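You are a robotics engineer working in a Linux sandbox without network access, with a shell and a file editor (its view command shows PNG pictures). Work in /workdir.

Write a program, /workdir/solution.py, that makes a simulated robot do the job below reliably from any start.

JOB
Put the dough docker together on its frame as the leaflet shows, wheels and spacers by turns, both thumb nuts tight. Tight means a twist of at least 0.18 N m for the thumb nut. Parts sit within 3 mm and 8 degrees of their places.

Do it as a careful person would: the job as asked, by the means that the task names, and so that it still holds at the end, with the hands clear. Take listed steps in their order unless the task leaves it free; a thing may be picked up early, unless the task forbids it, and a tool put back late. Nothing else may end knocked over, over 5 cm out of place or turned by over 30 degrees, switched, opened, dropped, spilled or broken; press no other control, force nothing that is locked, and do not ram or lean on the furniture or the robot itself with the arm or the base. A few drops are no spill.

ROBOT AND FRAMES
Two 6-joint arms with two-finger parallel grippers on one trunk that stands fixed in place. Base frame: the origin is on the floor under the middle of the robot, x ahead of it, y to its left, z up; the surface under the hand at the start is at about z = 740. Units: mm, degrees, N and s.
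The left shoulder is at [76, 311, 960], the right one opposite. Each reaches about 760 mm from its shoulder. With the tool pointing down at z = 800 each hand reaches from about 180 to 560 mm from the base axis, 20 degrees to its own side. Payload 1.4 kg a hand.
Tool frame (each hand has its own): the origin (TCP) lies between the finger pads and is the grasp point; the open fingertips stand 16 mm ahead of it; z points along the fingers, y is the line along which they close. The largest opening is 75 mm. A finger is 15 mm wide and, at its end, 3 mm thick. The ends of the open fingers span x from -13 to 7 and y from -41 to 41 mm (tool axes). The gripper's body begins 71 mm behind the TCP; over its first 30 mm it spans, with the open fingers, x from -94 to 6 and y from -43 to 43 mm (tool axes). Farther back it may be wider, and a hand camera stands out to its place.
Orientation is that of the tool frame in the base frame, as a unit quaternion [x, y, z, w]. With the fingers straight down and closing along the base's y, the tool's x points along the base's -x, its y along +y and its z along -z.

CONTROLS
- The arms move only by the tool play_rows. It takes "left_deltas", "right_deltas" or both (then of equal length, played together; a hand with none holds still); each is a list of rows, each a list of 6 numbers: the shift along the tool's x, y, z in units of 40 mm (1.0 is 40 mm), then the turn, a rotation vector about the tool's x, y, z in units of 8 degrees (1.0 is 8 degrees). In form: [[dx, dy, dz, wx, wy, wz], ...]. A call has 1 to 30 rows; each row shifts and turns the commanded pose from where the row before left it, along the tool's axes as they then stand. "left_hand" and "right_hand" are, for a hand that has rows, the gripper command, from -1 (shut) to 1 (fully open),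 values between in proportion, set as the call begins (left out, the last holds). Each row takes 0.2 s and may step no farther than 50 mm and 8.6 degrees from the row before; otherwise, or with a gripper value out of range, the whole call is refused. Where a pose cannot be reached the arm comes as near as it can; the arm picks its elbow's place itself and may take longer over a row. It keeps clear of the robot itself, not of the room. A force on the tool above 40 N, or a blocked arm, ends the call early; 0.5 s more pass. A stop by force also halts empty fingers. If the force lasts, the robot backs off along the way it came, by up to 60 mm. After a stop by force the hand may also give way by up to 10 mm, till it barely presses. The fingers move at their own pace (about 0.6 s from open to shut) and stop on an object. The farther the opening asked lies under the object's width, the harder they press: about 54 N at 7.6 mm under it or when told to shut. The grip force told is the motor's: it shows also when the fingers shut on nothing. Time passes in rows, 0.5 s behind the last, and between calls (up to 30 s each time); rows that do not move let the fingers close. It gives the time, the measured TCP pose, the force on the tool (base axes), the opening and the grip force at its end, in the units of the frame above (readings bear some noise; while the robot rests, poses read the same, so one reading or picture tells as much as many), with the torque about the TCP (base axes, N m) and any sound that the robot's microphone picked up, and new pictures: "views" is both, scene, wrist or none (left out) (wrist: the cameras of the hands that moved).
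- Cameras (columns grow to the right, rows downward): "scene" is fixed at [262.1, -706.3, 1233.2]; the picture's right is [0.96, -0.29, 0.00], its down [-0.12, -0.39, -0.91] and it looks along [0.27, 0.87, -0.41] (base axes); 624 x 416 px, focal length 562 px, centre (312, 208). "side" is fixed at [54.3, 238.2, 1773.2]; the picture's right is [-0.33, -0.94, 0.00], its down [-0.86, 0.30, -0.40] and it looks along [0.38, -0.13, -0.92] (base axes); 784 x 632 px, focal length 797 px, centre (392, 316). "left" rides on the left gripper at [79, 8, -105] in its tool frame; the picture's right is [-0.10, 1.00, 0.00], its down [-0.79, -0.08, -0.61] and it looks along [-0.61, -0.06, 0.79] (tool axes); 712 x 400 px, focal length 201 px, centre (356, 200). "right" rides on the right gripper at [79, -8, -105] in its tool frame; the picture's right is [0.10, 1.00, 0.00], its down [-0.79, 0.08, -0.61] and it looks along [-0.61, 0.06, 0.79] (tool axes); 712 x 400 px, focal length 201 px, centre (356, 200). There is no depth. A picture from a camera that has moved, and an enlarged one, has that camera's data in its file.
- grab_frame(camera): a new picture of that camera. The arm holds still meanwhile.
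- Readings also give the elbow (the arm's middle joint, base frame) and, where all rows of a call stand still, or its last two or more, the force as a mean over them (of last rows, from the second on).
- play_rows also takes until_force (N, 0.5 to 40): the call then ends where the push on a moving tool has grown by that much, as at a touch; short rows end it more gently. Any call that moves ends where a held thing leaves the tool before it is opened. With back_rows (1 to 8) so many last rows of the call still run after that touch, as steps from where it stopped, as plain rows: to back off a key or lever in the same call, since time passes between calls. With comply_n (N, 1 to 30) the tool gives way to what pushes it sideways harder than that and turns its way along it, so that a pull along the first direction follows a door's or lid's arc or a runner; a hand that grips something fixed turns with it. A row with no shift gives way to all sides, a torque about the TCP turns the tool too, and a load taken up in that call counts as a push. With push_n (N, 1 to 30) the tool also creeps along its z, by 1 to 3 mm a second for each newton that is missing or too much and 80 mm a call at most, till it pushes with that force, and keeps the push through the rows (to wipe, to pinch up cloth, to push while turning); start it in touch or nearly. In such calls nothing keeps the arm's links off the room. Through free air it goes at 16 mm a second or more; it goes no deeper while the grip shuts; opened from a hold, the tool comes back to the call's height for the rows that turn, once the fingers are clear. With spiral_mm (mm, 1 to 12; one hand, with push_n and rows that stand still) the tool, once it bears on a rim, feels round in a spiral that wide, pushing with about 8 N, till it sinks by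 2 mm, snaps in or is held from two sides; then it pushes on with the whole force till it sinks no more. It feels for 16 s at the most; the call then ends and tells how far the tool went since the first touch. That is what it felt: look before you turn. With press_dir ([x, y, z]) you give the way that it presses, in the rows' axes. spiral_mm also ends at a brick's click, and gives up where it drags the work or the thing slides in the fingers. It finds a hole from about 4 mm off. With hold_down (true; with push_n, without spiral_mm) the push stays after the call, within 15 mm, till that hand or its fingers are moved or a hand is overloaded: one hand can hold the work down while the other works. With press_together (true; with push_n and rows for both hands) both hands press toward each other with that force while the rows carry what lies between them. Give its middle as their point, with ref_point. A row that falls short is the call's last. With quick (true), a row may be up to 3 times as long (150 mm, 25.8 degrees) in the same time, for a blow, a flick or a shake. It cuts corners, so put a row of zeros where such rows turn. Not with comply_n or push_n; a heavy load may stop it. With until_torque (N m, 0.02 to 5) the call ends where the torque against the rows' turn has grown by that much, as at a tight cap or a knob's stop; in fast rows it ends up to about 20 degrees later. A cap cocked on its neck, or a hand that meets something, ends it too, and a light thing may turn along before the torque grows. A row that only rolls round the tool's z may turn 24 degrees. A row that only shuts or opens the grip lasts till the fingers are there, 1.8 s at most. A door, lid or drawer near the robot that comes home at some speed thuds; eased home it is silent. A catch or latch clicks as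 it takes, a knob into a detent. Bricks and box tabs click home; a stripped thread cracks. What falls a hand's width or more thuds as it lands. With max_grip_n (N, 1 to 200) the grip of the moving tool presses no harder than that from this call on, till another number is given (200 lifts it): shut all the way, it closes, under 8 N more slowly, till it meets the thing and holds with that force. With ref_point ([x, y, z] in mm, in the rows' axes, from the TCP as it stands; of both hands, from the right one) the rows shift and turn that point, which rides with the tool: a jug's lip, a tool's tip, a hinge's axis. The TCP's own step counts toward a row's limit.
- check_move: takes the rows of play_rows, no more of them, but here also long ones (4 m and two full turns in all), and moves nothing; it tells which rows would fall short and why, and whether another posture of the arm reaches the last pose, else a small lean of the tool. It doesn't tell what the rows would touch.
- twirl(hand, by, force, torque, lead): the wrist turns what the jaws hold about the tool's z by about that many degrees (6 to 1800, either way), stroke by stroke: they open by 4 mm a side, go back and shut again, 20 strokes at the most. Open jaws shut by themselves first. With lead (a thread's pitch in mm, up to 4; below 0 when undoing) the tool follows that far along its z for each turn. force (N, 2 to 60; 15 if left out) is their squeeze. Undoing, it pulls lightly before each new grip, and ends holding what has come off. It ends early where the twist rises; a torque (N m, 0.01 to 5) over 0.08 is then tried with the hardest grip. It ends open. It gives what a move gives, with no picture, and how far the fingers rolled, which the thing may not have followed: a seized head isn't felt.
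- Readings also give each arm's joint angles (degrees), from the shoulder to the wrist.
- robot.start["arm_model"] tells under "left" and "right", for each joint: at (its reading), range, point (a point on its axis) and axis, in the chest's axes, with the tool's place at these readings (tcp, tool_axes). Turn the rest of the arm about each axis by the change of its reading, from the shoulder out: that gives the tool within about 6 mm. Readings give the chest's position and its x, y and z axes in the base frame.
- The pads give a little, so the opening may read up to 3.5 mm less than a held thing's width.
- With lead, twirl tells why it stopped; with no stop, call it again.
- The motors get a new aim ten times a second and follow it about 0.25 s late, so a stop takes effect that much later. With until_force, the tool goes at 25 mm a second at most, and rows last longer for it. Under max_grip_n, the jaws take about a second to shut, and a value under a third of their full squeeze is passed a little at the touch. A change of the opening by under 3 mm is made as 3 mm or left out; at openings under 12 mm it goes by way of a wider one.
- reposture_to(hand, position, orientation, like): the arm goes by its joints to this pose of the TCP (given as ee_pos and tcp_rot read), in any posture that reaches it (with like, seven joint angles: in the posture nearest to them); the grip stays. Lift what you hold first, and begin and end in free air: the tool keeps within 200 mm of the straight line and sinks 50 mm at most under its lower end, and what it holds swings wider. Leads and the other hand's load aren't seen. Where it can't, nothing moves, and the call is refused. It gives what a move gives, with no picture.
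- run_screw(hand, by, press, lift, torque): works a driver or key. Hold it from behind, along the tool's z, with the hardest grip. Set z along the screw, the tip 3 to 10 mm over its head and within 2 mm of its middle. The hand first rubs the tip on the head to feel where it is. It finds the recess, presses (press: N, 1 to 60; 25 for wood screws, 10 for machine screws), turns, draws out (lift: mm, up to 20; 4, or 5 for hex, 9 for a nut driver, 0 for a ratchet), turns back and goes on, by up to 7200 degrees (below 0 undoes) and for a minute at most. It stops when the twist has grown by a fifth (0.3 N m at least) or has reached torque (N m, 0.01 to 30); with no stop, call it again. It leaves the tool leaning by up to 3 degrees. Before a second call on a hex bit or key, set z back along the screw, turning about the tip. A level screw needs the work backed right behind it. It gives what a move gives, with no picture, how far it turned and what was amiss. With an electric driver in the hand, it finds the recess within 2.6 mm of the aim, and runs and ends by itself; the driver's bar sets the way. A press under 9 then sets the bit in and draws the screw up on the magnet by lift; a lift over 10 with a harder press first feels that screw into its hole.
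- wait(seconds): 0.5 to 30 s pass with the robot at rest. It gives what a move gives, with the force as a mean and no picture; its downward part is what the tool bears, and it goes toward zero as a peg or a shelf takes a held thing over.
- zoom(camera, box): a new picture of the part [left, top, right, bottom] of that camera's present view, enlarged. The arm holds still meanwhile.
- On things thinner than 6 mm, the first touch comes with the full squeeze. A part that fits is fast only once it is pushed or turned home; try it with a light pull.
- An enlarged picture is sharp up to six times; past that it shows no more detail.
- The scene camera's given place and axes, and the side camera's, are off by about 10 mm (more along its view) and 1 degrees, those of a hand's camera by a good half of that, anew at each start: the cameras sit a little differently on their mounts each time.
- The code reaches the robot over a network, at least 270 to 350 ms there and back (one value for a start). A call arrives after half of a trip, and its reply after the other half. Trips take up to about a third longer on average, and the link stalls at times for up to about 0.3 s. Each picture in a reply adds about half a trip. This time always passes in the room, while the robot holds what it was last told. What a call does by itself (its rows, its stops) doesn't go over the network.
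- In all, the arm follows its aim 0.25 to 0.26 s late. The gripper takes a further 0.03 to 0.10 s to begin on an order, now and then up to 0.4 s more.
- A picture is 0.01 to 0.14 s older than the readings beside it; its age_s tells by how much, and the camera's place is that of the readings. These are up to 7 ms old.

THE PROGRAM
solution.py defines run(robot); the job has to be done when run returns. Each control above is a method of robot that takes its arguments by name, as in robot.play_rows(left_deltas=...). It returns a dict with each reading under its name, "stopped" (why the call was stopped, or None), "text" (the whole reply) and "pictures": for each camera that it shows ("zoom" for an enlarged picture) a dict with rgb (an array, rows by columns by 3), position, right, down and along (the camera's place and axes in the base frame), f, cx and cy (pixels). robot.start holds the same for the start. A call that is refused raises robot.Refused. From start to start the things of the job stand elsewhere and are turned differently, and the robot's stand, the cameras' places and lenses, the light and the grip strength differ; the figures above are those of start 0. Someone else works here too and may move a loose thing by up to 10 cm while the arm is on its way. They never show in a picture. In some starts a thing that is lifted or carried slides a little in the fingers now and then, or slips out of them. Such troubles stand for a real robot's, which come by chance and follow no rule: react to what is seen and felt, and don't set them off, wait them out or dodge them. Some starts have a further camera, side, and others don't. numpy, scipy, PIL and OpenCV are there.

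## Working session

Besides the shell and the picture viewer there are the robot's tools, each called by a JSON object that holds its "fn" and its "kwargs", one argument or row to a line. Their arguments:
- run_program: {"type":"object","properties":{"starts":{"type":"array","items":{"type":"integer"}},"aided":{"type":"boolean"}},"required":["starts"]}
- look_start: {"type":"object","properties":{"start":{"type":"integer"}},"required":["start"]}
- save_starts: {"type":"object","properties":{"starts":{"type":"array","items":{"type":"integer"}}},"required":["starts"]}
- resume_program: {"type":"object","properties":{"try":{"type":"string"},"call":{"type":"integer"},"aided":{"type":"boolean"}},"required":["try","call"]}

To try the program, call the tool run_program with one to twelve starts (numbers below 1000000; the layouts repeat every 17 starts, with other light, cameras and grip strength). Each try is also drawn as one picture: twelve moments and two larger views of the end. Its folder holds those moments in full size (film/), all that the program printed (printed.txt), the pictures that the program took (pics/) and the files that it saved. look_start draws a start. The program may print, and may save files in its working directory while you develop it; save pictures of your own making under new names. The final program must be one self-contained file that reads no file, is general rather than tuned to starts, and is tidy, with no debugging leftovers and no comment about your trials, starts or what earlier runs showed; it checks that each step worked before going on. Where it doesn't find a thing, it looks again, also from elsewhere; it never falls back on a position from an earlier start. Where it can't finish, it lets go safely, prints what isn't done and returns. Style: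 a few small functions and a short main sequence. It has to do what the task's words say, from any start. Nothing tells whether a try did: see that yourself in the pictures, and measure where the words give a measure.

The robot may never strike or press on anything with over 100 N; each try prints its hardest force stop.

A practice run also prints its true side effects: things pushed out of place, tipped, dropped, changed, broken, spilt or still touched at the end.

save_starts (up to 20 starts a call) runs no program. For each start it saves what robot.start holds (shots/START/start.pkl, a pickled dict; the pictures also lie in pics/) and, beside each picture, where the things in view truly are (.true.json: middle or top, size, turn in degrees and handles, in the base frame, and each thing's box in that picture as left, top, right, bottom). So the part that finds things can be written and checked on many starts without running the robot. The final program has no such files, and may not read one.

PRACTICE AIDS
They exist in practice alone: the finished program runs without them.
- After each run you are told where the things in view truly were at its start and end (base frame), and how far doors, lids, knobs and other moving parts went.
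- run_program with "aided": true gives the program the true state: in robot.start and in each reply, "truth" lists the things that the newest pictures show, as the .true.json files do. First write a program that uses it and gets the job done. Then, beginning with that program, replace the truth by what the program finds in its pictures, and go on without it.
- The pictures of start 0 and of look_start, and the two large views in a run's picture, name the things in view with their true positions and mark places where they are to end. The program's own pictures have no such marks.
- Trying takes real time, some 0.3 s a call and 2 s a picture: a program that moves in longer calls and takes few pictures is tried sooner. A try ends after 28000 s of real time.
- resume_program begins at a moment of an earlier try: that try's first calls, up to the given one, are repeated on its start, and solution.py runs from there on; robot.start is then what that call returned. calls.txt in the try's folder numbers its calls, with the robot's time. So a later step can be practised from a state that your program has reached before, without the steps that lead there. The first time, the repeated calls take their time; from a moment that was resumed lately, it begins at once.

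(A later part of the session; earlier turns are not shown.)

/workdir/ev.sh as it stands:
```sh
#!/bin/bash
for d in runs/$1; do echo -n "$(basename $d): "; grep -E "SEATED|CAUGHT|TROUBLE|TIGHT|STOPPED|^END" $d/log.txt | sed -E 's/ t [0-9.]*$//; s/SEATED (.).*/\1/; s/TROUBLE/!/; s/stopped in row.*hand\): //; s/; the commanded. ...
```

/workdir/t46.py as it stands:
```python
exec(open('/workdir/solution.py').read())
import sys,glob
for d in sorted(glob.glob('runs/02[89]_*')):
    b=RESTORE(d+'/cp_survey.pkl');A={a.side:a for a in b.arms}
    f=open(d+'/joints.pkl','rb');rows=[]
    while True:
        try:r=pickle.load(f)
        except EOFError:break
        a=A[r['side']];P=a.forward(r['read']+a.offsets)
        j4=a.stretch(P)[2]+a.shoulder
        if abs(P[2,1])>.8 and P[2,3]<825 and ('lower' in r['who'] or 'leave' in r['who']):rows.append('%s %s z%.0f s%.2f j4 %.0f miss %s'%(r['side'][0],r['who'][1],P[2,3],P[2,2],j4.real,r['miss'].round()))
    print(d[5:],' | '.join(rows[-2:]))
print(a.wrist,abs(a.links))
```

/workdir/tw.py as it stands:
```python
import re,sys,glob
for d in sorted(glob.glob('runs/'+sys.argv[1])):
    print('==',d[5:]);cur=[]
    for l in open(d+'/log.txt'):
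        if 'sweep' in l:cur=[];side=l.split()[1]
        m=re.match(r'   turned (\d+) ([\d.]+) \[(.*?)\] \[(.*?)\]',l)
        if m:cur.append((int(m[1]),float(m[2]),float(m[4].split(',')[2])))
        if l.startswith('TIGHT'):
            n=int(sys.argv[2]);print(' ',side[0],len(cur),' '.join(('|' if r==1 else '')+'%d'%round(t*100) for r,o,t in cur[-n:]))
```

{"fn": "run_program", "kwargs": {
  "starts": [60,66,64,62,55,63,57,51,53,56,65,61]
}}

```text
start 60: the program ran to its end; ended at 2017 s after 1194 calls; force stops 0; side effects: none; picture: runs/030_start60/film.png
truly, at the start (base frame, mm): spiked wheel middle [414.0, -96.0, 746.0], turned 27.0 degrees; spacer ring middle [765.0, 206.0, 746.0], turned -82.0 degrees; spiked wheel middle [536.0, -155.0, 746.0], turned 96.0 degrees; spacer ring middle [685.0, 110.0, 746.0], turned -82.0 degrees; spiked wheel middle [340.0, -190.0, 746.0], turned 133.0 degrees; spacer ring middle [589.0, 441.0, 746.0], turned 177.0 degrees; spiked wheel middle [551.0, -237.0, 746.0], turned -62.0 degrees; docker handle middle [689.0, 9.0, 751.0], turned 92.0 degrees; side plate middle [524.0, 307.0, 761.0], turned -87.0 degrees; thumb nut middle [475.0, 204.0, 753.0], turned -128.0 degrees; thumb nut middle [568.0, 223.0, 757.0], turned -113.0 degrees; dough docker frame middle [557.0, -10.0, 810.0], turned -90.0 degrees; mozzarella slice middle [510.0, -348.0, 754.0], turned -30.0 degrees; parts board middle [577.0, 260.0, 762.0], turned -87.0 degrees; black olive middle [576.0, -348.0, 757.0], turned 7.0 degrees; mozzarella slice middle [507.0, -412.0, 754.0], turned 30.0 degrees
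truly, at the end (base frame, mm): spiked wheel middle [558.0, 15.0, 768.0], turned 21.0 degrees; spacer ring middle [557.0, 16.0, 828.0], turned -83.0 degrees; spiked wheel middle [557.0, 16.0, 816.0], turned 117.0 degrees; spacer ring middle [557.0, 16.0, 804.0], turned -99.0 degrees; spiked wheel middle [557.0, 15.0, 792.0], turned 136.0 degrees; spacer ring middle [557.0, 15.0, 780.0], turned 149.0 degrees; spiked wheel middle [557.0, 16.0, 840.0], turned -21.0 degrees; docker handle middle [556.0, -91.0, 804.0], turned -91.0 degrees; side plate middle [557.0, -10.0, 851.0], turned -91.0 degrees; thumb nut middle [558.0, 15.0, 860.0], turned -39.0 degrees; thumb nut middle [556.0, -36.0, 861.0], turned -31.0 degrees; mozzarella slice middle [510.0, -348.0, 754.0], turned -30.0 degrees; mozzarella slice middle [507.0, -412.0, 754.0], turned 30.0 degrees; black olive middle [576.0, -348.0, 757.0], turned 7.0 degrees; mushroom cap middle [573.0, -412.0, 756.0], turned 67.0 degrees; parts board middle [577.0, 260.0, 762.0], turned -87.0 degrees

start 66: the program ran to its end; ended at 1637 s after 1031 calls; force stops 0; side effects: none; picture: runs/030_start66/film.png
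truly, at the start (base frame, mm): spiked wheel middle [450.0, -183.0, 746.0], turned 123.0 degrees; spacer ring middle [636.0, -74.0, 746.0], turned -141.0 degrees; spiked wheel middle [636.0, -181.0, 746.0], turned -110.0 degrees; spacer ring middle [522.0, 72.0, 746.0], turned -177.0 degrees; spiked wheel middle [456.0, -270.0, 746.0], turned 107.0 degrees; spacer ring middle [555.0, -200.0, 746.0], turned -178.0 degrees; spiked wheel middle [580.0, -264.0, 746.0], turned 3.0 degrees; docker handle middle [634.0, -46.0, 760.0], turned -85.0 degrees; side plate middle [364.0, 307.0, 761.0], turned -93.0 degrees; thumb nut middle [441.0, 115.0, 747.0], turned -179.0 degrees; thumb nut middle [389.0, 71.0, 747.0], turned -52.0 degrees; dough docker frame middle [507.0, -60.0, 810.0], turned -90.0 degrees; parts board middle [411.0, 254.0, 762.0], turned -93.0 degrees; mozzarella slice middle [460.0, -398.0, 754.0], turned -30.0 degrees; black olive middle [526.0, -398.0, 757.0], turned 7.0 degrees; mozzarella slice middle [457.0, -462.0, 754.0], turned 30.0 degrees
truly, at the end (base frame, mm): spiked wheel middle [508.0, -34.0, 792.0], turned 143.0 degrees; spacer ring middle [508.0, -34.0, 828.0], turned -146.0 degrees; spiked wheel middle [508.0, -34.0, 840.0], turned -91.0 degrees; spacer ring middle [508.0, -34.0, 804.0], turned 179.0 degrees; spiked wheel middle [508.0, -34.0, 816.0], turned 154.0 degrees; spacer ring middle [507.0, -34.0, 780.0], turned -170.0 degrees; spiked wheel middle [507.0, -35.0, 768.0], turned -14.0 degrees; docker handle middle [506.0, -141.0, 804.0], turned -91.0 degrees; side plate middle [507.0, -60.0, 851.0], turned 88.0 degrees; thumb nut middle [508.0, -34.0, 860.0], turned -118.0 degrees; thumb nut middle [507.0, -86.0, 861.0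], turned 20.0 degrees; parts board middle [411.0, 254.0, 762.0], turned -93.0 degrees; mozzarella slice middle [460.0, -398.0, 754.0], turned -30.0 degrees; mozzarella slice middle [457.0, -462.0, 754.0], turned 30.0 degrees; black olive middle [526.0, -398.0, 757.0], turned 7.0 degrees; mushroom cap middle [523.0, -462.0, 756.0], turned 67.0 degrees

start 64: the program ran to its end; ended at 1523 s after 963 calls; force stops 0; side effects: none; picture: runs/030_start64/film.png
truly, at the start (base frame, mm): spiked wheel middle [402.0, -178.0, 746.0], turned -32.0 degrees; spacer ring middle [523.0, 383.0, 746.0], turned -99.0 degrees; spiked wheel middle [605.0, -85.0, 746.0], turned -175.0 degrees; spacer ring middle [435.0, -28.0, 746.0], turned 176.0 degrees; spiked wheel middle [531.0, -294.0, 746.0], turned 91.0 degrees; spacer ring middle [634.0, 28.0, 746.0], turned -44.0 degrees; spiked wheel middle [568.0, -199.0, 746.0], turned 14.0 degrees; docker handle middle [647.0, 93.0, 755.0], turned 57.0 degrees; side plate middle [479.0, 274.0, 761.0], turned -89.0 degrees; thumb nut middle [413.0, 67.0, 747.0], turned -131.0 degrees; thumb nut middle [535.0, 146.0, 757.0], turned -92.0 degrees; dough docker frame middle [507.0, -60.0, 810.0], turned -90.0 degrees; mozzarella slice middle [460.0, -398.0, 754.0], turned -30.0 degrees; parts board middle [530.0, 226.0, 762.0], turned -89.0 degrees; black olive middle [526.0, -398.0, 757.0], turned 7.0 degrees; mozzarella slice middle [457.0, -462.0, 754.0], turned 30.0 degrees
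truly, at the end (base frame, mm): spiked wheel middle [507.0, -35.0, 816.0], turned 11.0 degrees; spacer ring middle [507.0, -35.0, 804.0], turned -180.0 degrees; spiked wheel middle [507.0, -35.0, 840.0], turned 161.0 degrees; spacer ring middle [507.0, -35.0, 780.0], turned -172.0 degrees; spiked wheel middle [507.0, -34.0, 768.0], turned 93.0 degrees; spacer ring middle [507.0, -35.0, 828.0], turned -48.0 degrees; spiked wheel middle [508.0, -35.0, 792.0], turned 11.0 degrees; docker handle middle [505.0, -140.0, 804.0], turned -91.0 degrees; side plate middle [507.0, -59.0, 851.0], turned -92.0 degrees; thumb nut middle [507.0, -86.0, 861.0], turned -87.0 degrees; thumb nut middle [508.0, -34.0, 860.0], turned -12.0 degrees; mozzarella slice middle [460.0, -398.0, 754.0], turned -30.0 degrees; mozzarella slice middle [457.0, -462.0, 754.0], turned 30.0 degrees; black olive middle [526.0, -398.0, 757.0], turned 7.0 degrees; mushroom cap middle [523.0, -462.0, 756.0], turned 67.0 degrees; parts board middle [530.0, 226.0, 762.0], turned -89.0 degrees

start 62: the program ran to its end; ended at 1561 s after 939 calls; force stops 0; side effects: none; picture: runs/030_start62/film.png
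truly, at the start (base frame, mm): spiked wheel middle [515.0, -138.0, 746.0], turned -106.0 degrees; spacer ring middle [438.0, -23.0, 746.0], turned -56.0 degrees; spiked wheel middle [629.0, -150.0, 746.0], turned -62.0 degrees; spacer ring middle [462.0, 40.0, 746.0], turned -131.0 degrees; spiked wheel middle [374.0, -255.0, 746.0], turned 86.0 degrees; spacer ring middle [704.0, 179.0, 746.0], turned 107.0 degrees; spiked wheel middle [566.0, -246.0, 746.0], turned 171.0 degrees; docker handle middle [570.0, 364.0, 760.0], turned -100.0 degrees; side plate middle [503.0, 302.0, 761.0], turned -89.0 degrees; thumb nut middle [388.0, -8.0, 747.0], turned -22.0 degrees; thumb nut middle [507.0, 177.0, 757.0], turned 61.0 degrees; dough docker frame middle [557.0, -10.0, 810.0], turned -90.0 degrees; parts board middle [554.0, 253.0, 762.0], turned -89.0 degrees; mozzarella slice middle [510.0, -348.0, 754.0], turned -30.0 degrees; mozzarella slice middle [507.0, -412.0, 754.0], turned 30.0 degrees; black olive middle [576.0, -348.0, 757.0], turned 7.0 degrees
truly, at the end (base frame, mm): spiked wheel middle [558.0, 15.0, 840.0], turned -51.0 degrees; spacer ring middle [558.0, 15.0, 780.0], turned -9.0 degrees; spiked wheel middle [558.0, 15.0, 792.0], turned -78.0 degrees; spacer ring middle [558.0, 15.0, 804.0], turned -103.0 degrees; spiked wheel middle [558.0, 15.0, 816.0], turned 155.0 degrees; spacer ring middle [558.0, 15.0, 828.0], turned 79.0 degrees; spiked wheel middle [558.0, 15.0, 768.0], turned 171.0 degrees; docker handle middle [556.0, -91.0, 804.0], turned -91.0 degrees; side plate middle [557.0, -10.0, 851.0], turned -92.0 degrees; thumb nut middle [556.0, -36.0, 861.0], turned 95.0 degrees; thumb nut middle [558.0, 16.0, 860.0], turned 104.0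 degrees; mozzarella slice middle [510.0, -348.0, 754.0], turned -30.0 degrees; mozzarella slice middle [507.0, -412.0, 754.0], turned 30.0 degrees; parts board middle [554.0, 253.0, 762.0], turned -89.0 degrees; black olive middle [576.0, -348.0, 757.0], turned 7.0 degrees; mushroom cap middle [573.0, -412.0, 756.0], turned 67.0 degrees

start 55: the program ran to its end; ended at 1751 s after 1028 calls; force stops 0; side effects: none; picture: runs/030_start55/film.png
truly, at the start (base frame, mm): spiked wheel middle [428.0, -165.0, 746.0], turned -108.0 degrees; spacer ring middle [391.0, -4.0, 746.0], turned 166.0 degrees; spiked wheel middle [684.0, -203.0, 746.0], turned -2.0 degrees; spacer ring middle [477.0, -61.0, 746.0], turned -40.0 degrees; spiked wheel middle [536.0, -289.0, 746.0], turned 178.0 degrees; spacer ring middle [427.0, -53.0, 746.0], turned 103.0 degrees; spiked wheel middle [686.0, -309.0, 746.0], turned 177.0 degrees; docker handle middle [610.0, 356.0, 758.0], turned 26.0 degrees; side plate middle [511.0, 302.0, 761.0], turned -97.0 degrees; thumb nut middle [450.0, 151.0, 753.0], turned 44.0 degrees; thumb nut middle [518.0, 99.0, 747.0], turned -107.0 degrees; dough docker frame middle [557.0, -60.0, 810.0], turned -90.0 degrees; mozzarella slice middle [510.0, -398.0, 754.0], turned -30.0 degrees; parts board middle [555.0, 246.0, 762.0], turned -97.0 degrees; black olive middle [576.0, -398.0, 757.0], turned 7.0 degrees; mozzarella slice middle [507.0, -462.0, 754.0], turned 30.0 degrees
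truly, at the end (base frame, mm): spiked wheel middle [558.0, -33.0, 768.0], turned -114.0 degrees; spacer ring middle [557.0, -33.0, 828.0], turned -176.0 degrees; spiked wheel middle [557.0, -33.0, 840.0], turned 24.0 degrees; spacer ring middle [557.0, -33.0, 780.0], turned -53.0 degrees; spiked wheel middle [557.0, -33.0, 792.0], turned 179.0 degrees; spacer ring middle [557.0, -33.0, 804.0], turned 123.0 degrees; spiked wheel middle [557.0, -33.0, 816.0], turned -175.0 degrees; docker handle middle [555.0, -139.0, 804.0], turned -91.0 degrees; side plate middle [557.0, -59.0, 851.0], turned 88.0 degrees; thumb nut middle [558.0, -33.0, 860.0], turned -158.0 degrees; thumb nut middle [557.0, -85.0, 861.0], turned -29.0 degrees; mozzarella slice middle [510.0, -398.0, 754.0], turned -30.0 degrees; mozzarella slice middle [507.0, -462.0, 754.0], turned 30.0 degrees; parts board middle [555.0, 247.0, 762.0], turned -97.0 degrees; black olive middle [576.0, -398.0, 757.0], turned 7.0 degrees; mushroom cap middle [573.0, -462.0, 756.0], turned 67.0 degrees

start 63: the program ran to its end; ended at 1441 s after 880 calls; force stops 0; side effects: none; picture: runs/030_start63/film.png
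truly, at the start (base frame, mm): spiked wheel middle [357.0, -35.0, 746.0], turned -158.0 degrees; spacer ring middle [477.0, -96.0, 746.0], turned 42.0 degrees; spiked wheel middle [618.0, -62.0, 746.0], turned 175.0 degrees; spacer ring middle [606.0, 52.0, 746.0], turned 109.0 degrees; spiked wheel middle [401.0, -159.0, 746.0], turned -111.0 degrees; spacer ring middle [444.0, 74.0, 746.0], turned 67.0 degrees; spiked wheel middle [740.0, -158.0, 746.0], turned 101.0 degrees; docker handle middle [350.0, 179.0, 751.0], turned -43.0 degrees; side plate middle [523.0, 363.0, 761.0], turned -99.0 degrees; thumb nut middle [395.0, 343.0, 747.0], turned 18.0 degrees; thumb nut middle [577.0, 218.0, 757.0], turned 150.0 degrees; dough docker frame middle [507.0, 40.0, 810.0], turned -90.0 degrees; mozzarella slice middle [460.0, -298.0, 754.0], turned -30.0 degrees; black olive middle [526.0, -298.0, 757.0], turned 7.0 degrees; mozzarella slice middle [457.0, -362.0, 754.0], turned 30.0 degrees; mushroom cap middle [523.0, -362.0, 756.0], turned 67.0 degrees
truly, at the end (base frame, mm): spiked wheel middle [508.0, 65.0, 768.0], turned 173.0 degrees; spacer ring middle [508.0, 66.0, 804.0], turned 54.0 degrees; spiked wheel middle [508.0, 66.0, 816.0], turned 154.0 degrees; spacer ring middle [508.0, 66.0, 828.0], turned 136.0 degrees; spiked wheel middle [508.0, 66.0, 792.0], turned -116.0 degrees; spacer ring middle [508.0, 66.0, 780.0], turned 19.0 degrees; spiked wheel middle [508.0, 66.0, 840.0], turned 126.0 degrees; docker handle middle [506.0, -41.0, 804.0], turned -91.0 degrees; side plate middle [507.0, 41.0, 851.0], turned 88.0 degrees; thumb nut middle [508.0, 66.0, 860.0], turned 11.0 degrees; thumb nut middle [506.0, 14.0, 861.0], turned -146.0 degrees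; mozzarella slice middle [457.0, -362.0, 754.0], turned 30.0 degrees; mozzarella slice middle [460.0, -298.0, 754.0], turned -30.0 degrees; mushroom cap middle [523.0, -362.0, 756.0], turned 67.0 degrees; black olive middle [526.0, -298.0, 757.0], turned 7.0 degrees; prep board middle [557.0, -330.0, 744.0], turned -90.0 degrees

start 57: the program ran to its end; ended at 1619 s after 977 calls; force stops 0; side effects: none; picture: runs/030_start57/film.png
truly, at the start (base frame, mm): spiked wheel middle [405.0, -139.0, 746.0], turned 17.0 degrees; spacer ring middle [569.0, -7.0, 746.0], turned -107.0 degrees; spiked wheel middle [636.0, -129.0, 746.0], turned -119.0 degrees; spacer ring middle [679.0, -55.0, 746.0], turned 174.0 degrees; spiked wheel middle [323.0, -267.0, 746.0], turned -116.0 degrees; spacer ring middle [416.0, -68.0, 746.0], turned -25.0 degrees; spiked wheel middle [523.0, -273.0, 746.0], turned 124.0 degrees; docker handle middle [510.0, 246.0, 761.0], turned 64.0 degrees; side plate middle [464.0, 263.0, 761.0], turned -90.0 degrees; thumb nut middle [432.0, 68.0, 747.0], turned 65.0 degrees; thumb nut middle [492.0, 168.0, 757.0], turned -96.0 degrees; dough docker frame middle [507.0, -60.0, 810.0], turned -90.0 degrees; mozzarella slice middle [460.0, -398.0, 754.0], turned -30.0 degrees; parts board middle [513.0, 213.0, 762.0], turned -90.0 degrees; black olive middle [526.0, -398.0, 757.0], turned 7.0 degrees; mozzarella slice middle [457.0, -462.0, 754.0], turned 30.0 degrees
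truly, at the end (base frame, mm): spiked wheel middle [508.0, -34.0, 768.0], turned 22.0 degrees; spacer ring middle [508.0, -34.0, 828.0], turned -52.0 degrees; spiked wheel middle [508.0, -34.0, 840.0], turned -124.0 degrees; spacer ring middle [508.0, -33.0, 804.0], turned 151.0 degrees; spiked wheel middle [508.0, -33.0, 816.0], turned -65.0 degrees; spacer ring middle [508.0, -34.0, 780.0], turned -99.0 degrees; spiked wheel middle [508.0, -33.0, 792.0], turned 143.0 degrees; docker handle middle [506.0, -140.0, 804.0], turned -90.0 degrees; side plate middle [507.0, -59.0, 851.0], turned -92.0 degrees; thumb nut middle [507.0, -86.0, 861.0], turned 154.0 degrees; thumb nut middle [508.0, -34.0, 860.0], turned -72.0 degrees; mozzarella slice middle [460.0, -398.0, 754.0], turned -30.0 degrees; mozzarella slice middle [457.0, -462.0, 754.0], turned 30.0 degrees; black olive middle [526.0, -398.0, 757.0], turned 7.0 degrees; mushroom cap middle [523.0, -462.0, 756.0], turned 67.0 degrees; parts board middle [513.0, 213.0, 762.0], turned -90.0 degrees

start 51: the program ran to its end; ended at 1659 s after 1011 calls; force stops 0; side effects: none; picture: runs/030_start51/film.png
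truly, at the start (base frame, mm): spiked wheel middle [292.0, -45.0, 746.0], turned -132.0 degrees; spacer ring middle [390.0, 78.0, 746.0], turned 87.0 degrees; spiked wheel middle [594.0, -71.0, 746.0], turned 95.0 degrees; spacer ring middle [390.0, 405.0, 746.0], turned -1.0 degrees; spiked wheel middle [419.0, -145.0, 746.0], turned -114.0 degrees; spacer ring middle [580.0, 465.0, 746.0], turned -176.0 degrees; spiked wheel middle [590.0, -178.0, 746.0], turned 177.0 degrees; docker handle middle [624.0, 320.0, 761.0], turned 126.0 degrees; side plate middle [487.0, 370.0, 761.0], turned -90.0 degrees; thumb nut middle [340.0, 148.0, 747.0], turned -34.0 degrees; thumb nut middle [501.0, 156.0, 753.0], turned 176.0 degrees; mozzarella slice middle [460.0, -298.0, 754.0], turned -30.0 degrees; dough docker frame middle [507.0, 40.0, 810.0], turned -90.0 degrees; black olive middle [526.0, -298.0, 757.0], turned 7.0 degrees; mozzarella slice middle [457.0, -362.0, 754.0], turned 30.0 degrees; mushroom cap middle [523.0, -362.0, 756.0], turned 67.0 degrees
truly, at the end (base frame, mm): spiked wheel middle [507.0, 66.0, 768.0], turned -81.0 degrees; spacer ring middle [508.0, 66.0, 804.0], turned 132.0 degrees; spiked wheel middle [508.0, 66.0, 816.0], turned 84.0 degrees; spacer ring middle [508.0, 66.0, 828.0], turned -100.0 degrees; spiked wheel middle [508.0, 66.0, 840.0], turned -101.0 degrees; spacer ring middle [507.0, 66.0, 780.0], turned 140.0 degrees; spiked wheel middle [508.0, 66.0, 792.0], turned 174.0 degrees; docker handle middle [506.0, -40.0, 804.0], turned -91.0 degrees; side plate middle [507.0, 41.0, 851.0], turned 88.0 degrees; thumb nut middle [506.0, 14.0, 861.0], turned 121.0 degrees; thumb nut middle [507.0, 66.0, 860.0], turned -174.0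 degrees; mozzarella slice middle [457.0, -362.0, 754.0], turned 30.0 degrees; mozzarella slice middle [460.0, -298.0, 754.0], turned -30.0 degrees; mushroom cap middle [523.0, -362.0, 756.0], turned 67.0 degrees; black olive middle [526.0, -298.0, 757.0], turned 7.0 degrees; parts board middle [537.0, 320.0, 762.0], turned -90.0 degrees

start 53: the program ran to its end; ended at 1625 s after 921 calls; force stops 0; side effects: none; picture: runs/030_start53/film.png
truly, at the start (base frame, mm): spiked wheel middle [378.0, -121.0, 746.0], turned 34.0 degrees; spacer ring middle [513.0, -270.0, 746.0], turned -109.0 degrees; spiked wheel middle [636.0, -166.0, 746.0], turned 154.0 degrees; spacer ring middle [604.0, 17.0, 746.0], turned 113.0 degrees; spiked wheel middle [432.0, -298.0, 746.0], turned -140.0 degrees; spacer ring middle [400.0, -190.0, 746.0], turned -151.0 degrees; spiked wheel middle [597.0, -309.0, 746.0], turned -87.0 degrees; docker handle middle [382.0, 111.0, 751.0], turned 93.0 degrees; side plate middle [511.0, 289.0, 761.0], turned -95.0 degrees; thumb nut middle [348.0, 297.0, 747.0], turned -174.0 degrees; thumb nut middle [557.0, 214.0, 757.0], turned -159.0 degrees; dough docker frame middle [507.0, -60.0, 810.0], turned -90.0 degrees; mozzarella slice middle [460.0, -398.0, 754.0], turned -30.0 degrees; black olive middle [526.0, -398.0, 757.0], turned 7.0 degrees; mozzarella slice middle [457.0, -462.0, 754.0], turned 30.0 degrees; parts board middle [556.0, 235.0, 762.0], turned -95.0 degrees
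truly, at the end (base frame, mm): spiked wheel middle [508.0, -33.0, 768.0], turned 25.0 degrees; spacer ring middle [508.0, -33.0, 780.0], turned -136.0 degrees; spiked wheel middle [508.0, -33.0, 840.0], turned 168.0 degrees; spacer ring middle [508.0, -33.0, 828.0], turned 107.0 degrees; spiked wheel middle [508.0, -33.0, 816.0], turned -103.0 degrees; spacer ring middle [508.0, -33.0, 804.0], turned 152.0 degrees; spiked wheel middle [508.0, -33.0, 792.0], turned -136.0 degrees; docker handle middle [505.0, -139.0, 804.0], turned -91.0 degrees; side plate middle [506.0, -59.0, 851.0], turned 88.0 degrees; thumb nut middle [507.0, -85.0, 861.0], turned 176.0 degrees; thumb nut middle [508.0, -33.0, 860.0], turned -111.0 degrees; mozzarella slice middle [460.0, -398.0, 754.0], turned -30.0 degrees; mozzarella slice middle [457.0, -462.0, 754.0], turned 30.0 degrees; black olive middle [526.0, -398.0, 757.0], turned 7.0 degrees; mushroom cap middle [523.0, -462.0, 756.0], turned 67.0 degrees; prep board middle [557.0, -430.0, 744.0], turned -90.0 degrees

start 56: the program ran to its end; ended at 1623 s after 991 calls; force stops 0; side effects: none; picture: runs/030_start56/film.png
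truly, at the start (base frame, mm): spiked wheel middle [361.0, -49.0, 746.0], turned 100.0 degrees; spacer ring middle [506.0, -227.0, 746.0], turned -54.0 degrees; spiked wheel middle [573.0, -205.0, 746.0], turned 100.0 degrees; spacer ring middle [357.0, 136.0, 746.0], turned -63.0 degrees; spiked wheel middle [321.0, -226.0, 746.0], turned 145.0 degrees; spacer ring middle [657.0, -149.0, 746.0], turned 22.0 degrees; spiked wheel middle [659.0, -295.0, 746.0], turned 96.0 degrees; docker handle middle [463.0, 178.0, 761.0], turned 140.0 degrees; side plate middle [508.0, 317.0, 761.0], turned -99.0 degrees; thumb nut middle [599.0, 27.0, 747.0], turned -73.0 degrees; thumb nut middle [541.0, 87.0, 747.0], turned -148.0 degrees; dough docker frame middle [507.0, -60.0, 810.0], turned -90.0 degrees; mozzarella slice middle [460.0, -398.0, 754.0], turned -30.0 degrees; black olive middle [526.0, -398.0, 757.0], turned 7.0 degrees; parts board middle [550.0, 260.0, 762.0], turned -99.0 degrees; mozzarella slice middle [457.0, -462.0, 754.0], turned 30.0 degrees
truly, at the end (base frame, mm): spiked wheel middle [508.0, -33.0, 768.0], turned 59.0 degrees; spacer ring middle [507.0, -34.0, 780.0], turned -26.0 degrees; spiked wheel middle [508.0, -34.0, 792.0], turned 71.0 degrees; spacer ring middle [508.0, -34.0, 804.0], turned -124.0 degrees; spiked wheel middle [508.0, -33.0, 840.0], turned 90.0 degrees; spacer ring middle [508.0, -33.0, 828.0], turned 35.0 degrees; spiked wheel middle [508.0, -33.0, 816.0], turned 77.0 degrees; docker handle middle [505.0, -140.0, 804.0], turned -91.0 degrees; side plate middle [507.0, -59.0, 851.0], turned 88.0 degrees; thumb nut middle [508.0, -33.0, 860.0], turned -8.0 degrees; thumb nut middle [507.0, -85.0, 861.0], turned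 -81.0 degrees; mozzarella slice middle [460.0, -398.0, 754.0], turned -30.0 degrees; mozzarella slice middle [457.0, -462.0, 754.0], turned 30.0 degrees; black olive middle [526.0, -398.0, 757.0], turned 7.0 degrees; mushroom cap middle [523.0, -462.0, 756.0], turned 67.0 degrees; parts board middle [550.0, 260.0, 762.0], turned -99.0 degrees

start 65: the program ran to its end; ended at 1486 s after 873 calls; force stops 0; side effects: none; picture: runs/030_start65/film.png
truly, at the start (base frame, mm): spiked wheel middle [472.0, -190.0, 746.0], turned 58.0 degrees; spacer ring middle [424.0, 12.0, 746.0], turned 45.0 degrees; spiked wheel middle [621.0, -124.0, 746.0], turned 121.0 degrees; spacer ring middle [342.0, 114.0, 746.0], turned -157.0 degrees; spiked wheel middle [418.0, -282.0, 746.0], turned -90.0 degrees; spacer ring middle [593.0, -210.0, 746.0], turned -81.0 degrees; spiked wheel middle [589.0, -289.0, 746.0], turned 159.0 degrees; docker handle middle [447.0, -1.0, 751.0], turned -95.0 degrees; side plate middle [524.0, 290.0, 761.0], turned -93.0 degrees; thumb nut middle [323.0, 274.0, 747.0], turned 120.0 degrees; thumb nut middle [572.0, 253.0, 757.0], turned 55.0 degrees; dough docker frame middle [507.0, -60.0, 810.0], turned -90.0 degrees; mozzarella slice middle [460.0, -398.0, 754.0], turned -30.0 degrees; black olive middle [526.0, -398.0, 757.0], turned 7.0 degrees; mozzarella slice middle [457.0, -462.0, 754.0], turned 30.0 degrees; parts board middle [571.0, 237.0, 762.0], turned -93.0 degrees
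truly, at the end (base frame, mm): spiked wheel middle [508.0, -33.0, 792.0], turned 71.0 degrees; spacer ring middle [508.0, -33.0, 780.0], turned 56.0 degrees; spiked wheel middle [508.0, -33.0, 840.0], turned 121.0 degrees; spacer ring middle [508.0, -33.0, 804.0], turned 162.0 degrees; spiked wheel middle [508.0, -33.0, 816.0], turned -25.0 degrees; spacer ring middle [508.0, -33.0, 828.0], turned -65.0 degrees; spiked wheel middle [508.0, -33.0, 768.0], turned 107.0 degrees; docker handle middle [506.0, -140.0, 804.0], turned -91.0 degrees; side plate middle [507.0, -59.0, 851.0], turned 88.0 degrees; thumb nut middle [508.0, -33.0, 860.0], turned -145.0 degrees; thumb nut middle [507.0, -85.0, 861.0], turned 112.0 degrees; mozzarella slice middle [460.0, -398.0, 754.0], turned -30.0 degrees; mozzarella slice middle [457.0, -462.0, 754.0], turned 30.0 degrees; black olive middle [526.0, -398.0, 757.0], turned 7.0 degrees; mushroom cap middle [523.0, -462.0, 756.0], turned 67.0 degrees; prep board middle [557.0, -430.0, 744.0], turned -90.0 degrees

start 61: the program ran to its end; ended at 1469 s after 890 calls; force stops 0; side effects: none; picture: runs/030_start61/film.png
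truly, at the start (base frame, mm): spiked wheel middle [373.0, -129.0, 746.0], turned 169.0 degrees; spacer ring middle [289.0, 212.0, 746.0], turned 174.0 degrees; spiked wheel middle [636.0, -103.0, 746.0], turned 80.0 degrees; spacer ring middle [580.0, 347.0, 746.0], turned -32.0 degrees; spiked wheel middle [460.0, -261.0, 746.0], turned 114.0 degrees; spacer ring middle [616.0, 31.0, 746.0], turned -141.0 degrees; spiked wheel middle [574.0, -245.0, 746.0], turned 30.0 degrees; docker handle middle [591.0, 91.0, 760.0], turned 58.0 degrees; side plate middle [527.0, 262.0, 761.0], turned -98.0 degrees; thumb nut middle [355.0, 187.0, 747.0], turned -46.0 degrees; thumb nut middle [542.0, 164.0, 757.0], turned -5.0 degrees; dough docker frame middle [507.0, -60.0, 810.0], turned -90.0 degrees; mozzarella slice middle [460.0, -398.0, 754.0], turned -30.0 degrees; black olive middle [526.0, -398.0, 757.0], turned 7.0 degrees; parts board middle [570.0, 205.0, 762.0], turned -98.0 degrees; mozzarella slice middle [457.0, -462.0, 754.0], turned 30.0 degrees
truly, at the end (base frame, mm): spiked wheel middle [508.0, -34.0, 768.0], turned 172.0 degrees; spacer ring middle [508.0, -34.0, 804.0], turned 116.0 degrees; spiked wheel middle [507.0, -34.0, 840.0], turned 80.0 degrees; spacer ring middle [508.0, -34.0, 780.0], turned -69.0 degrees; spiked wheel middle [508.0, -34.0, 816.0], turned 147.0 degrees; spacer ring middle [508.0, -34.0, 828.0], turned -150.0 degrees; spiked wheel middle [508.0, -34.0, 792.0], turned -2.0 degrees; docker handle middle [505.0, -140.0, 804.0], turned -91.0 degrees; side plate middle [506.0, -59.0, 851.0], turned 89.0 degrees; thumb nut middle [507.0, -86.0, 861.0], turned 15.0 degrees; thumb nut middle [508.0, -34.0, 860.0], turned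 14.0 degrees; mozzarella slice middle [460.0, -398.0, 754.0], turned -30.0 degrees; mozzarella slice middle [457.0, -462.0, 754.0], turned 30.0 degrees; black olive middle [526.0, -398.0, 757.0], turned 7.0 degrees; mushroom cap middle [523.0, -462.0, 756.0], turned 67.0 degrees; prep board middle [557.0, -430.0, 744.0], turned -90.0 degrees
```

```bash
cd /workdir && cp -r src src_030 && ./ev.sh '030_*'; grep -hE "rake" runs/030_start60/log.txt | cut -c1-200; python3 t46.py >/dev/null; sed -i "s/02\[89\]_\*/030_*/" t46.py; python3 t46.py; python3 tw.py '030_*' 22
```

```text
030_start51:  w; s; ! a wheel is no longer where it was; w; s; w; s; w; h; s; t; TIGHT 21 13.02 firm 3; t; TIGHT 21 13.28 firm 8; END 1659.30 196.64;

030_start53:  w; s; w; s; w; s; w; h; s; ! the fingers missed the thumb nut; t; TIGHT 21 12.97 firm 3; t; TIGHT 22 13.90 firm 8; END 1624.80 120.06;

030_start55:  ! the fingers missed the handle; w; s; w; s; w; s; w; h; ! the frame is not to be seen in its nest x2; s; t; TIGHT 21 13.67 firm 4; t; TIGHT 22 13.51 firm 8; END 1750.50 152.11;

030_start56:  w; s; w; s; w; s; w; h; s; t; TIGHT 21 12.96 firm 4; t; TIGHT 22 14.07 firm 8; END 1622.80 130.50;

030_start57:  w; s; w; s; w; s; w; h; s; t; TIGHT 21 14.06 firm 2; t; TIGHT 22 13.75 firm 8; END 1619.20 130.38;

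030_start60:  w; s; w; s; w; s; w; h; ! the side plate is not seen x2; s; t; TIGHT 21 12.74 firm 2; t; TIGHT 22 13.38 firm 8; END 2016.70 251.38;

030_start61:  w; s; w; s; w; s; w; h; s; t; TIGHT 21 13.04 firm 4; t; TIGHT 22 13.87 firm 8; END 1469.10 102.67;

030_start62:  ! a wheel is no longer where it was; w; s; w; s; w; s; w; ! the handle lies badly in the fingers; h; s; t; TIGHT 21 13.77 firm 5; t; TIGHT 22 13.30 firm 8; END 1561.20 102.82;

030_start63:  w; s; w; s; w; s; w; h; s; t; TIGHT 21 13.08 firm 3; t; TIGHT 22 14.17 firm 8; END 1440.50 71.89;

030_start64:  w; CAUGHT 84.10; CAUGHT 84.16; CAUGHT 86.31; CAUGHT 84.66; s; w; s; w; s; w; h; s; t; TIGHT 21 12.96 firm 5; t; TIGHT 21 13.39 firm 8; END 1523.00 103.65;

030_start65:  w; s; w; s; w; s; w; h; s; t; TIGHT 21 13.03 firm 1; t; TIGHT 22 13.91 firm 8; END 1486.10 113.49;

030_start66:  w; s; w; s; w; s; w; h; s; t; TIGHT 22 14.51 firm 7; t; TIGHT 21 13.19 firm 8; END 1636.70 115.14;

rake [np.float64(inf), np.float64(inf), np.float64(inf), np.float64(inf), np.float64(inf), np.float64(6.782092537235134), np.float64(inf), np.float64(4.170590074192089), np.float64(inf), np.float64(in
  raked [ 4.25 -1.36  7.  ] [4.1, -0.7, -1.4]
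rake [np.float64(inf), np.float64(2.7186754056819273), np.float64(inf), np.float64(2.6085759316512), np.float64(inf), np.float64(2.598516941311313), np.float64(inf), np.float64(3.5939374450296873), np
  raked [ 5.21 -1.37  7.11] [1.2, -0.7, -0.8]
030_start51 l go z803 s-0.13 j4 842 miss [-0. -0.  0.] | l leave z812 s-0.12 j4 850 miss [ 1. -2.  3.]
030_start53 l go z805 s-0.05 j4 819 miss [-1. -0. -0.] | l leave z813 s-0.04 j4 826 miss [ 1. -2.  5.]
030_start55 l go z804 s-0.01 j4 808 miss [-1.  1.  0.] | l leave z807 s-0.00 j4 809 miss [ 0. -0.  4.]
030_start56 l go z808 s0.02 j4 803 miss [-1. -1.  1.] | l leave z810 s0.03 j4 803 miss [ 2. -1.  3.]
030_start57 l go z806 s-0.16 j4 851 miss [0. 1. 0.] | l leave z818 s-0.15 j4 860 miss [ 2. -2.  4.]
030_start60 l go z804 s-0.05 j4 818 miss [0. 1. 2.] | l leave z809 s-0.04 j4 820 miss [1. 0. 4.]
030_start61 l go z803 s-0.07 j4 824 miss [-2.  1. -0.] | l leave z810 s-0.06 j4 829 miss [ 0. -1.  3.]
030_start62 l go z806 s-0.14 j4 846 miss [-1.  0.  2.] | l leave z813 s-0.14 j4 853 miss [-1. -0.  2.]
030_start63 l go z806 s-0.16 j4 849 miss [0. 2. 1.] | l leave z815 s-0.14 j4 857 miss [1. 0. 3.]
030_start64 l go z804 s-0.13 j4 841 miss [-2.  1. -1.] | l leave z813 s-0.12 j4 848 miss [ 0. -1.  2.]
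030_start65 l go z803 s-0.08 j4 824 miss [ 0.  1. -1.] | l leave z810 s-0.06 j4 829 miss [1. 0. 3.]
030_start66 l go z802 s0.00 j4 803 miss [1. 1. 1.] | l leave z806 s0.01 j4 805 miss [ 3. -2.  4.]
[ -44.01    0.03 -166.22] [264.01 252.24  74.08]
== 030_start51
  l 94 5 8 6 7 9 8 6 2 6 |5 11 6 8 16 16 17 29 17 36 50 53 68
  l 112 9 15 23 15 32 19 |18 29 26 39 35 28 25 36 39 37 45 54 46 41 46 54
== 030_start53
  r 79 3 4 8 10 5 8 7 7 4 |6 9 8 7 10 9 16 22 31 31 41 62 64
  r 130 17 13 19 |26 19 23 36 27 38 26 31 38 33 38 35 34 47 35 46 |51 43 51
== 030_start55
  r 142 8 5 10 0 10 0 |12 8 10 6 13 8 10 28 30 45 35 44 52 30 18 68
  r 116 17 15 |20 20 20 24 22 28 43 38 43 37 35 41 39 30 42 38 |30 56 42 45
== 030_start56
  r 126 9 12 3 2 5 7 8 |9 5 10 8 7 7 13 17 27 33 29 55 59 62 86
  r 128 15 12 14 19 20 |29 32 26 24 33 30 33 37 35 46 40 40 43 42 44 50 |55
== 030_start57
  r 142 9 7 4 9 13 3 |5 8 4 5 9 12 15 9 15 23 18 34 36 34 42 78
  r 130 13 13 19 |15 17 26 18 19 28 23 25 40 31 37 41 45 40 48 47 |33 41 48
== 030_start60
  r 124 2 6 6 -5 9 7 8 0 4 |9 9 9 9 14 9 16 20 35 29 36 61 80
  l 115 20 15 19 |28 15 19 20 30 27 40 28 34 27 38 43 46 36 53 47 |58 41 55
== 030_start61
  r 126 10 8 7 9 8 11 6 |8 8 8 6 8 11 14 20 25 32 45 29 41 41 67
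  r 133 |19 19 23 32 35 27 36 43 25 36 22 28 45 28 36 29 |41 44 46 59 51 47
== 030_start62
  r 126 5 6 9 7 9 3 11 |6 5 6 5 9 11 12 9 16 34 51 47 60 49 63
  l 102 22 |28 18 35 22 24 29 29 32 22 44 50 50 18 11 29 43 |35 55 42 43 47
== 030_start63
  l 111 1 3 11 8 3 6 10 |9 8 12 12 12 15 19 20 23 21 28 23 43 59 87
  l 145 8 15 30 |29 19 30 36 31 33 38 34 34 34 38 35 38 51 34 43 |42 43 46
== 030_start64
  r 126 7 7 10 10 8 12 12 |2 10 9 11 11 9 19 20 23 33 39 49 60 52 77
  r 126 6 6 11 16 24 17 21 |18 15 26 24 29 46 46 43 33 39 33 42 49 49 56
== 030_start65
  r 123 9 5 9 9 6 3 8 4 10 8 |9 7 7 4 14 11 9 14 18 29 30 63
  r 115 11 15 14 |8 28 34 20 25 25 32 33 31 32 34 43 51 40 51 41 |56 50 42
== 030_start66
  r 147 9 |1 5 10 7 11 10 12 22 17 20 28 37 62 55 59 55 |48 38 32 61 73
  r 111 8 4 16 10 11 26 23 |29 23 24 25 27 45 31 40 36 50 38 49 55 44 57
```

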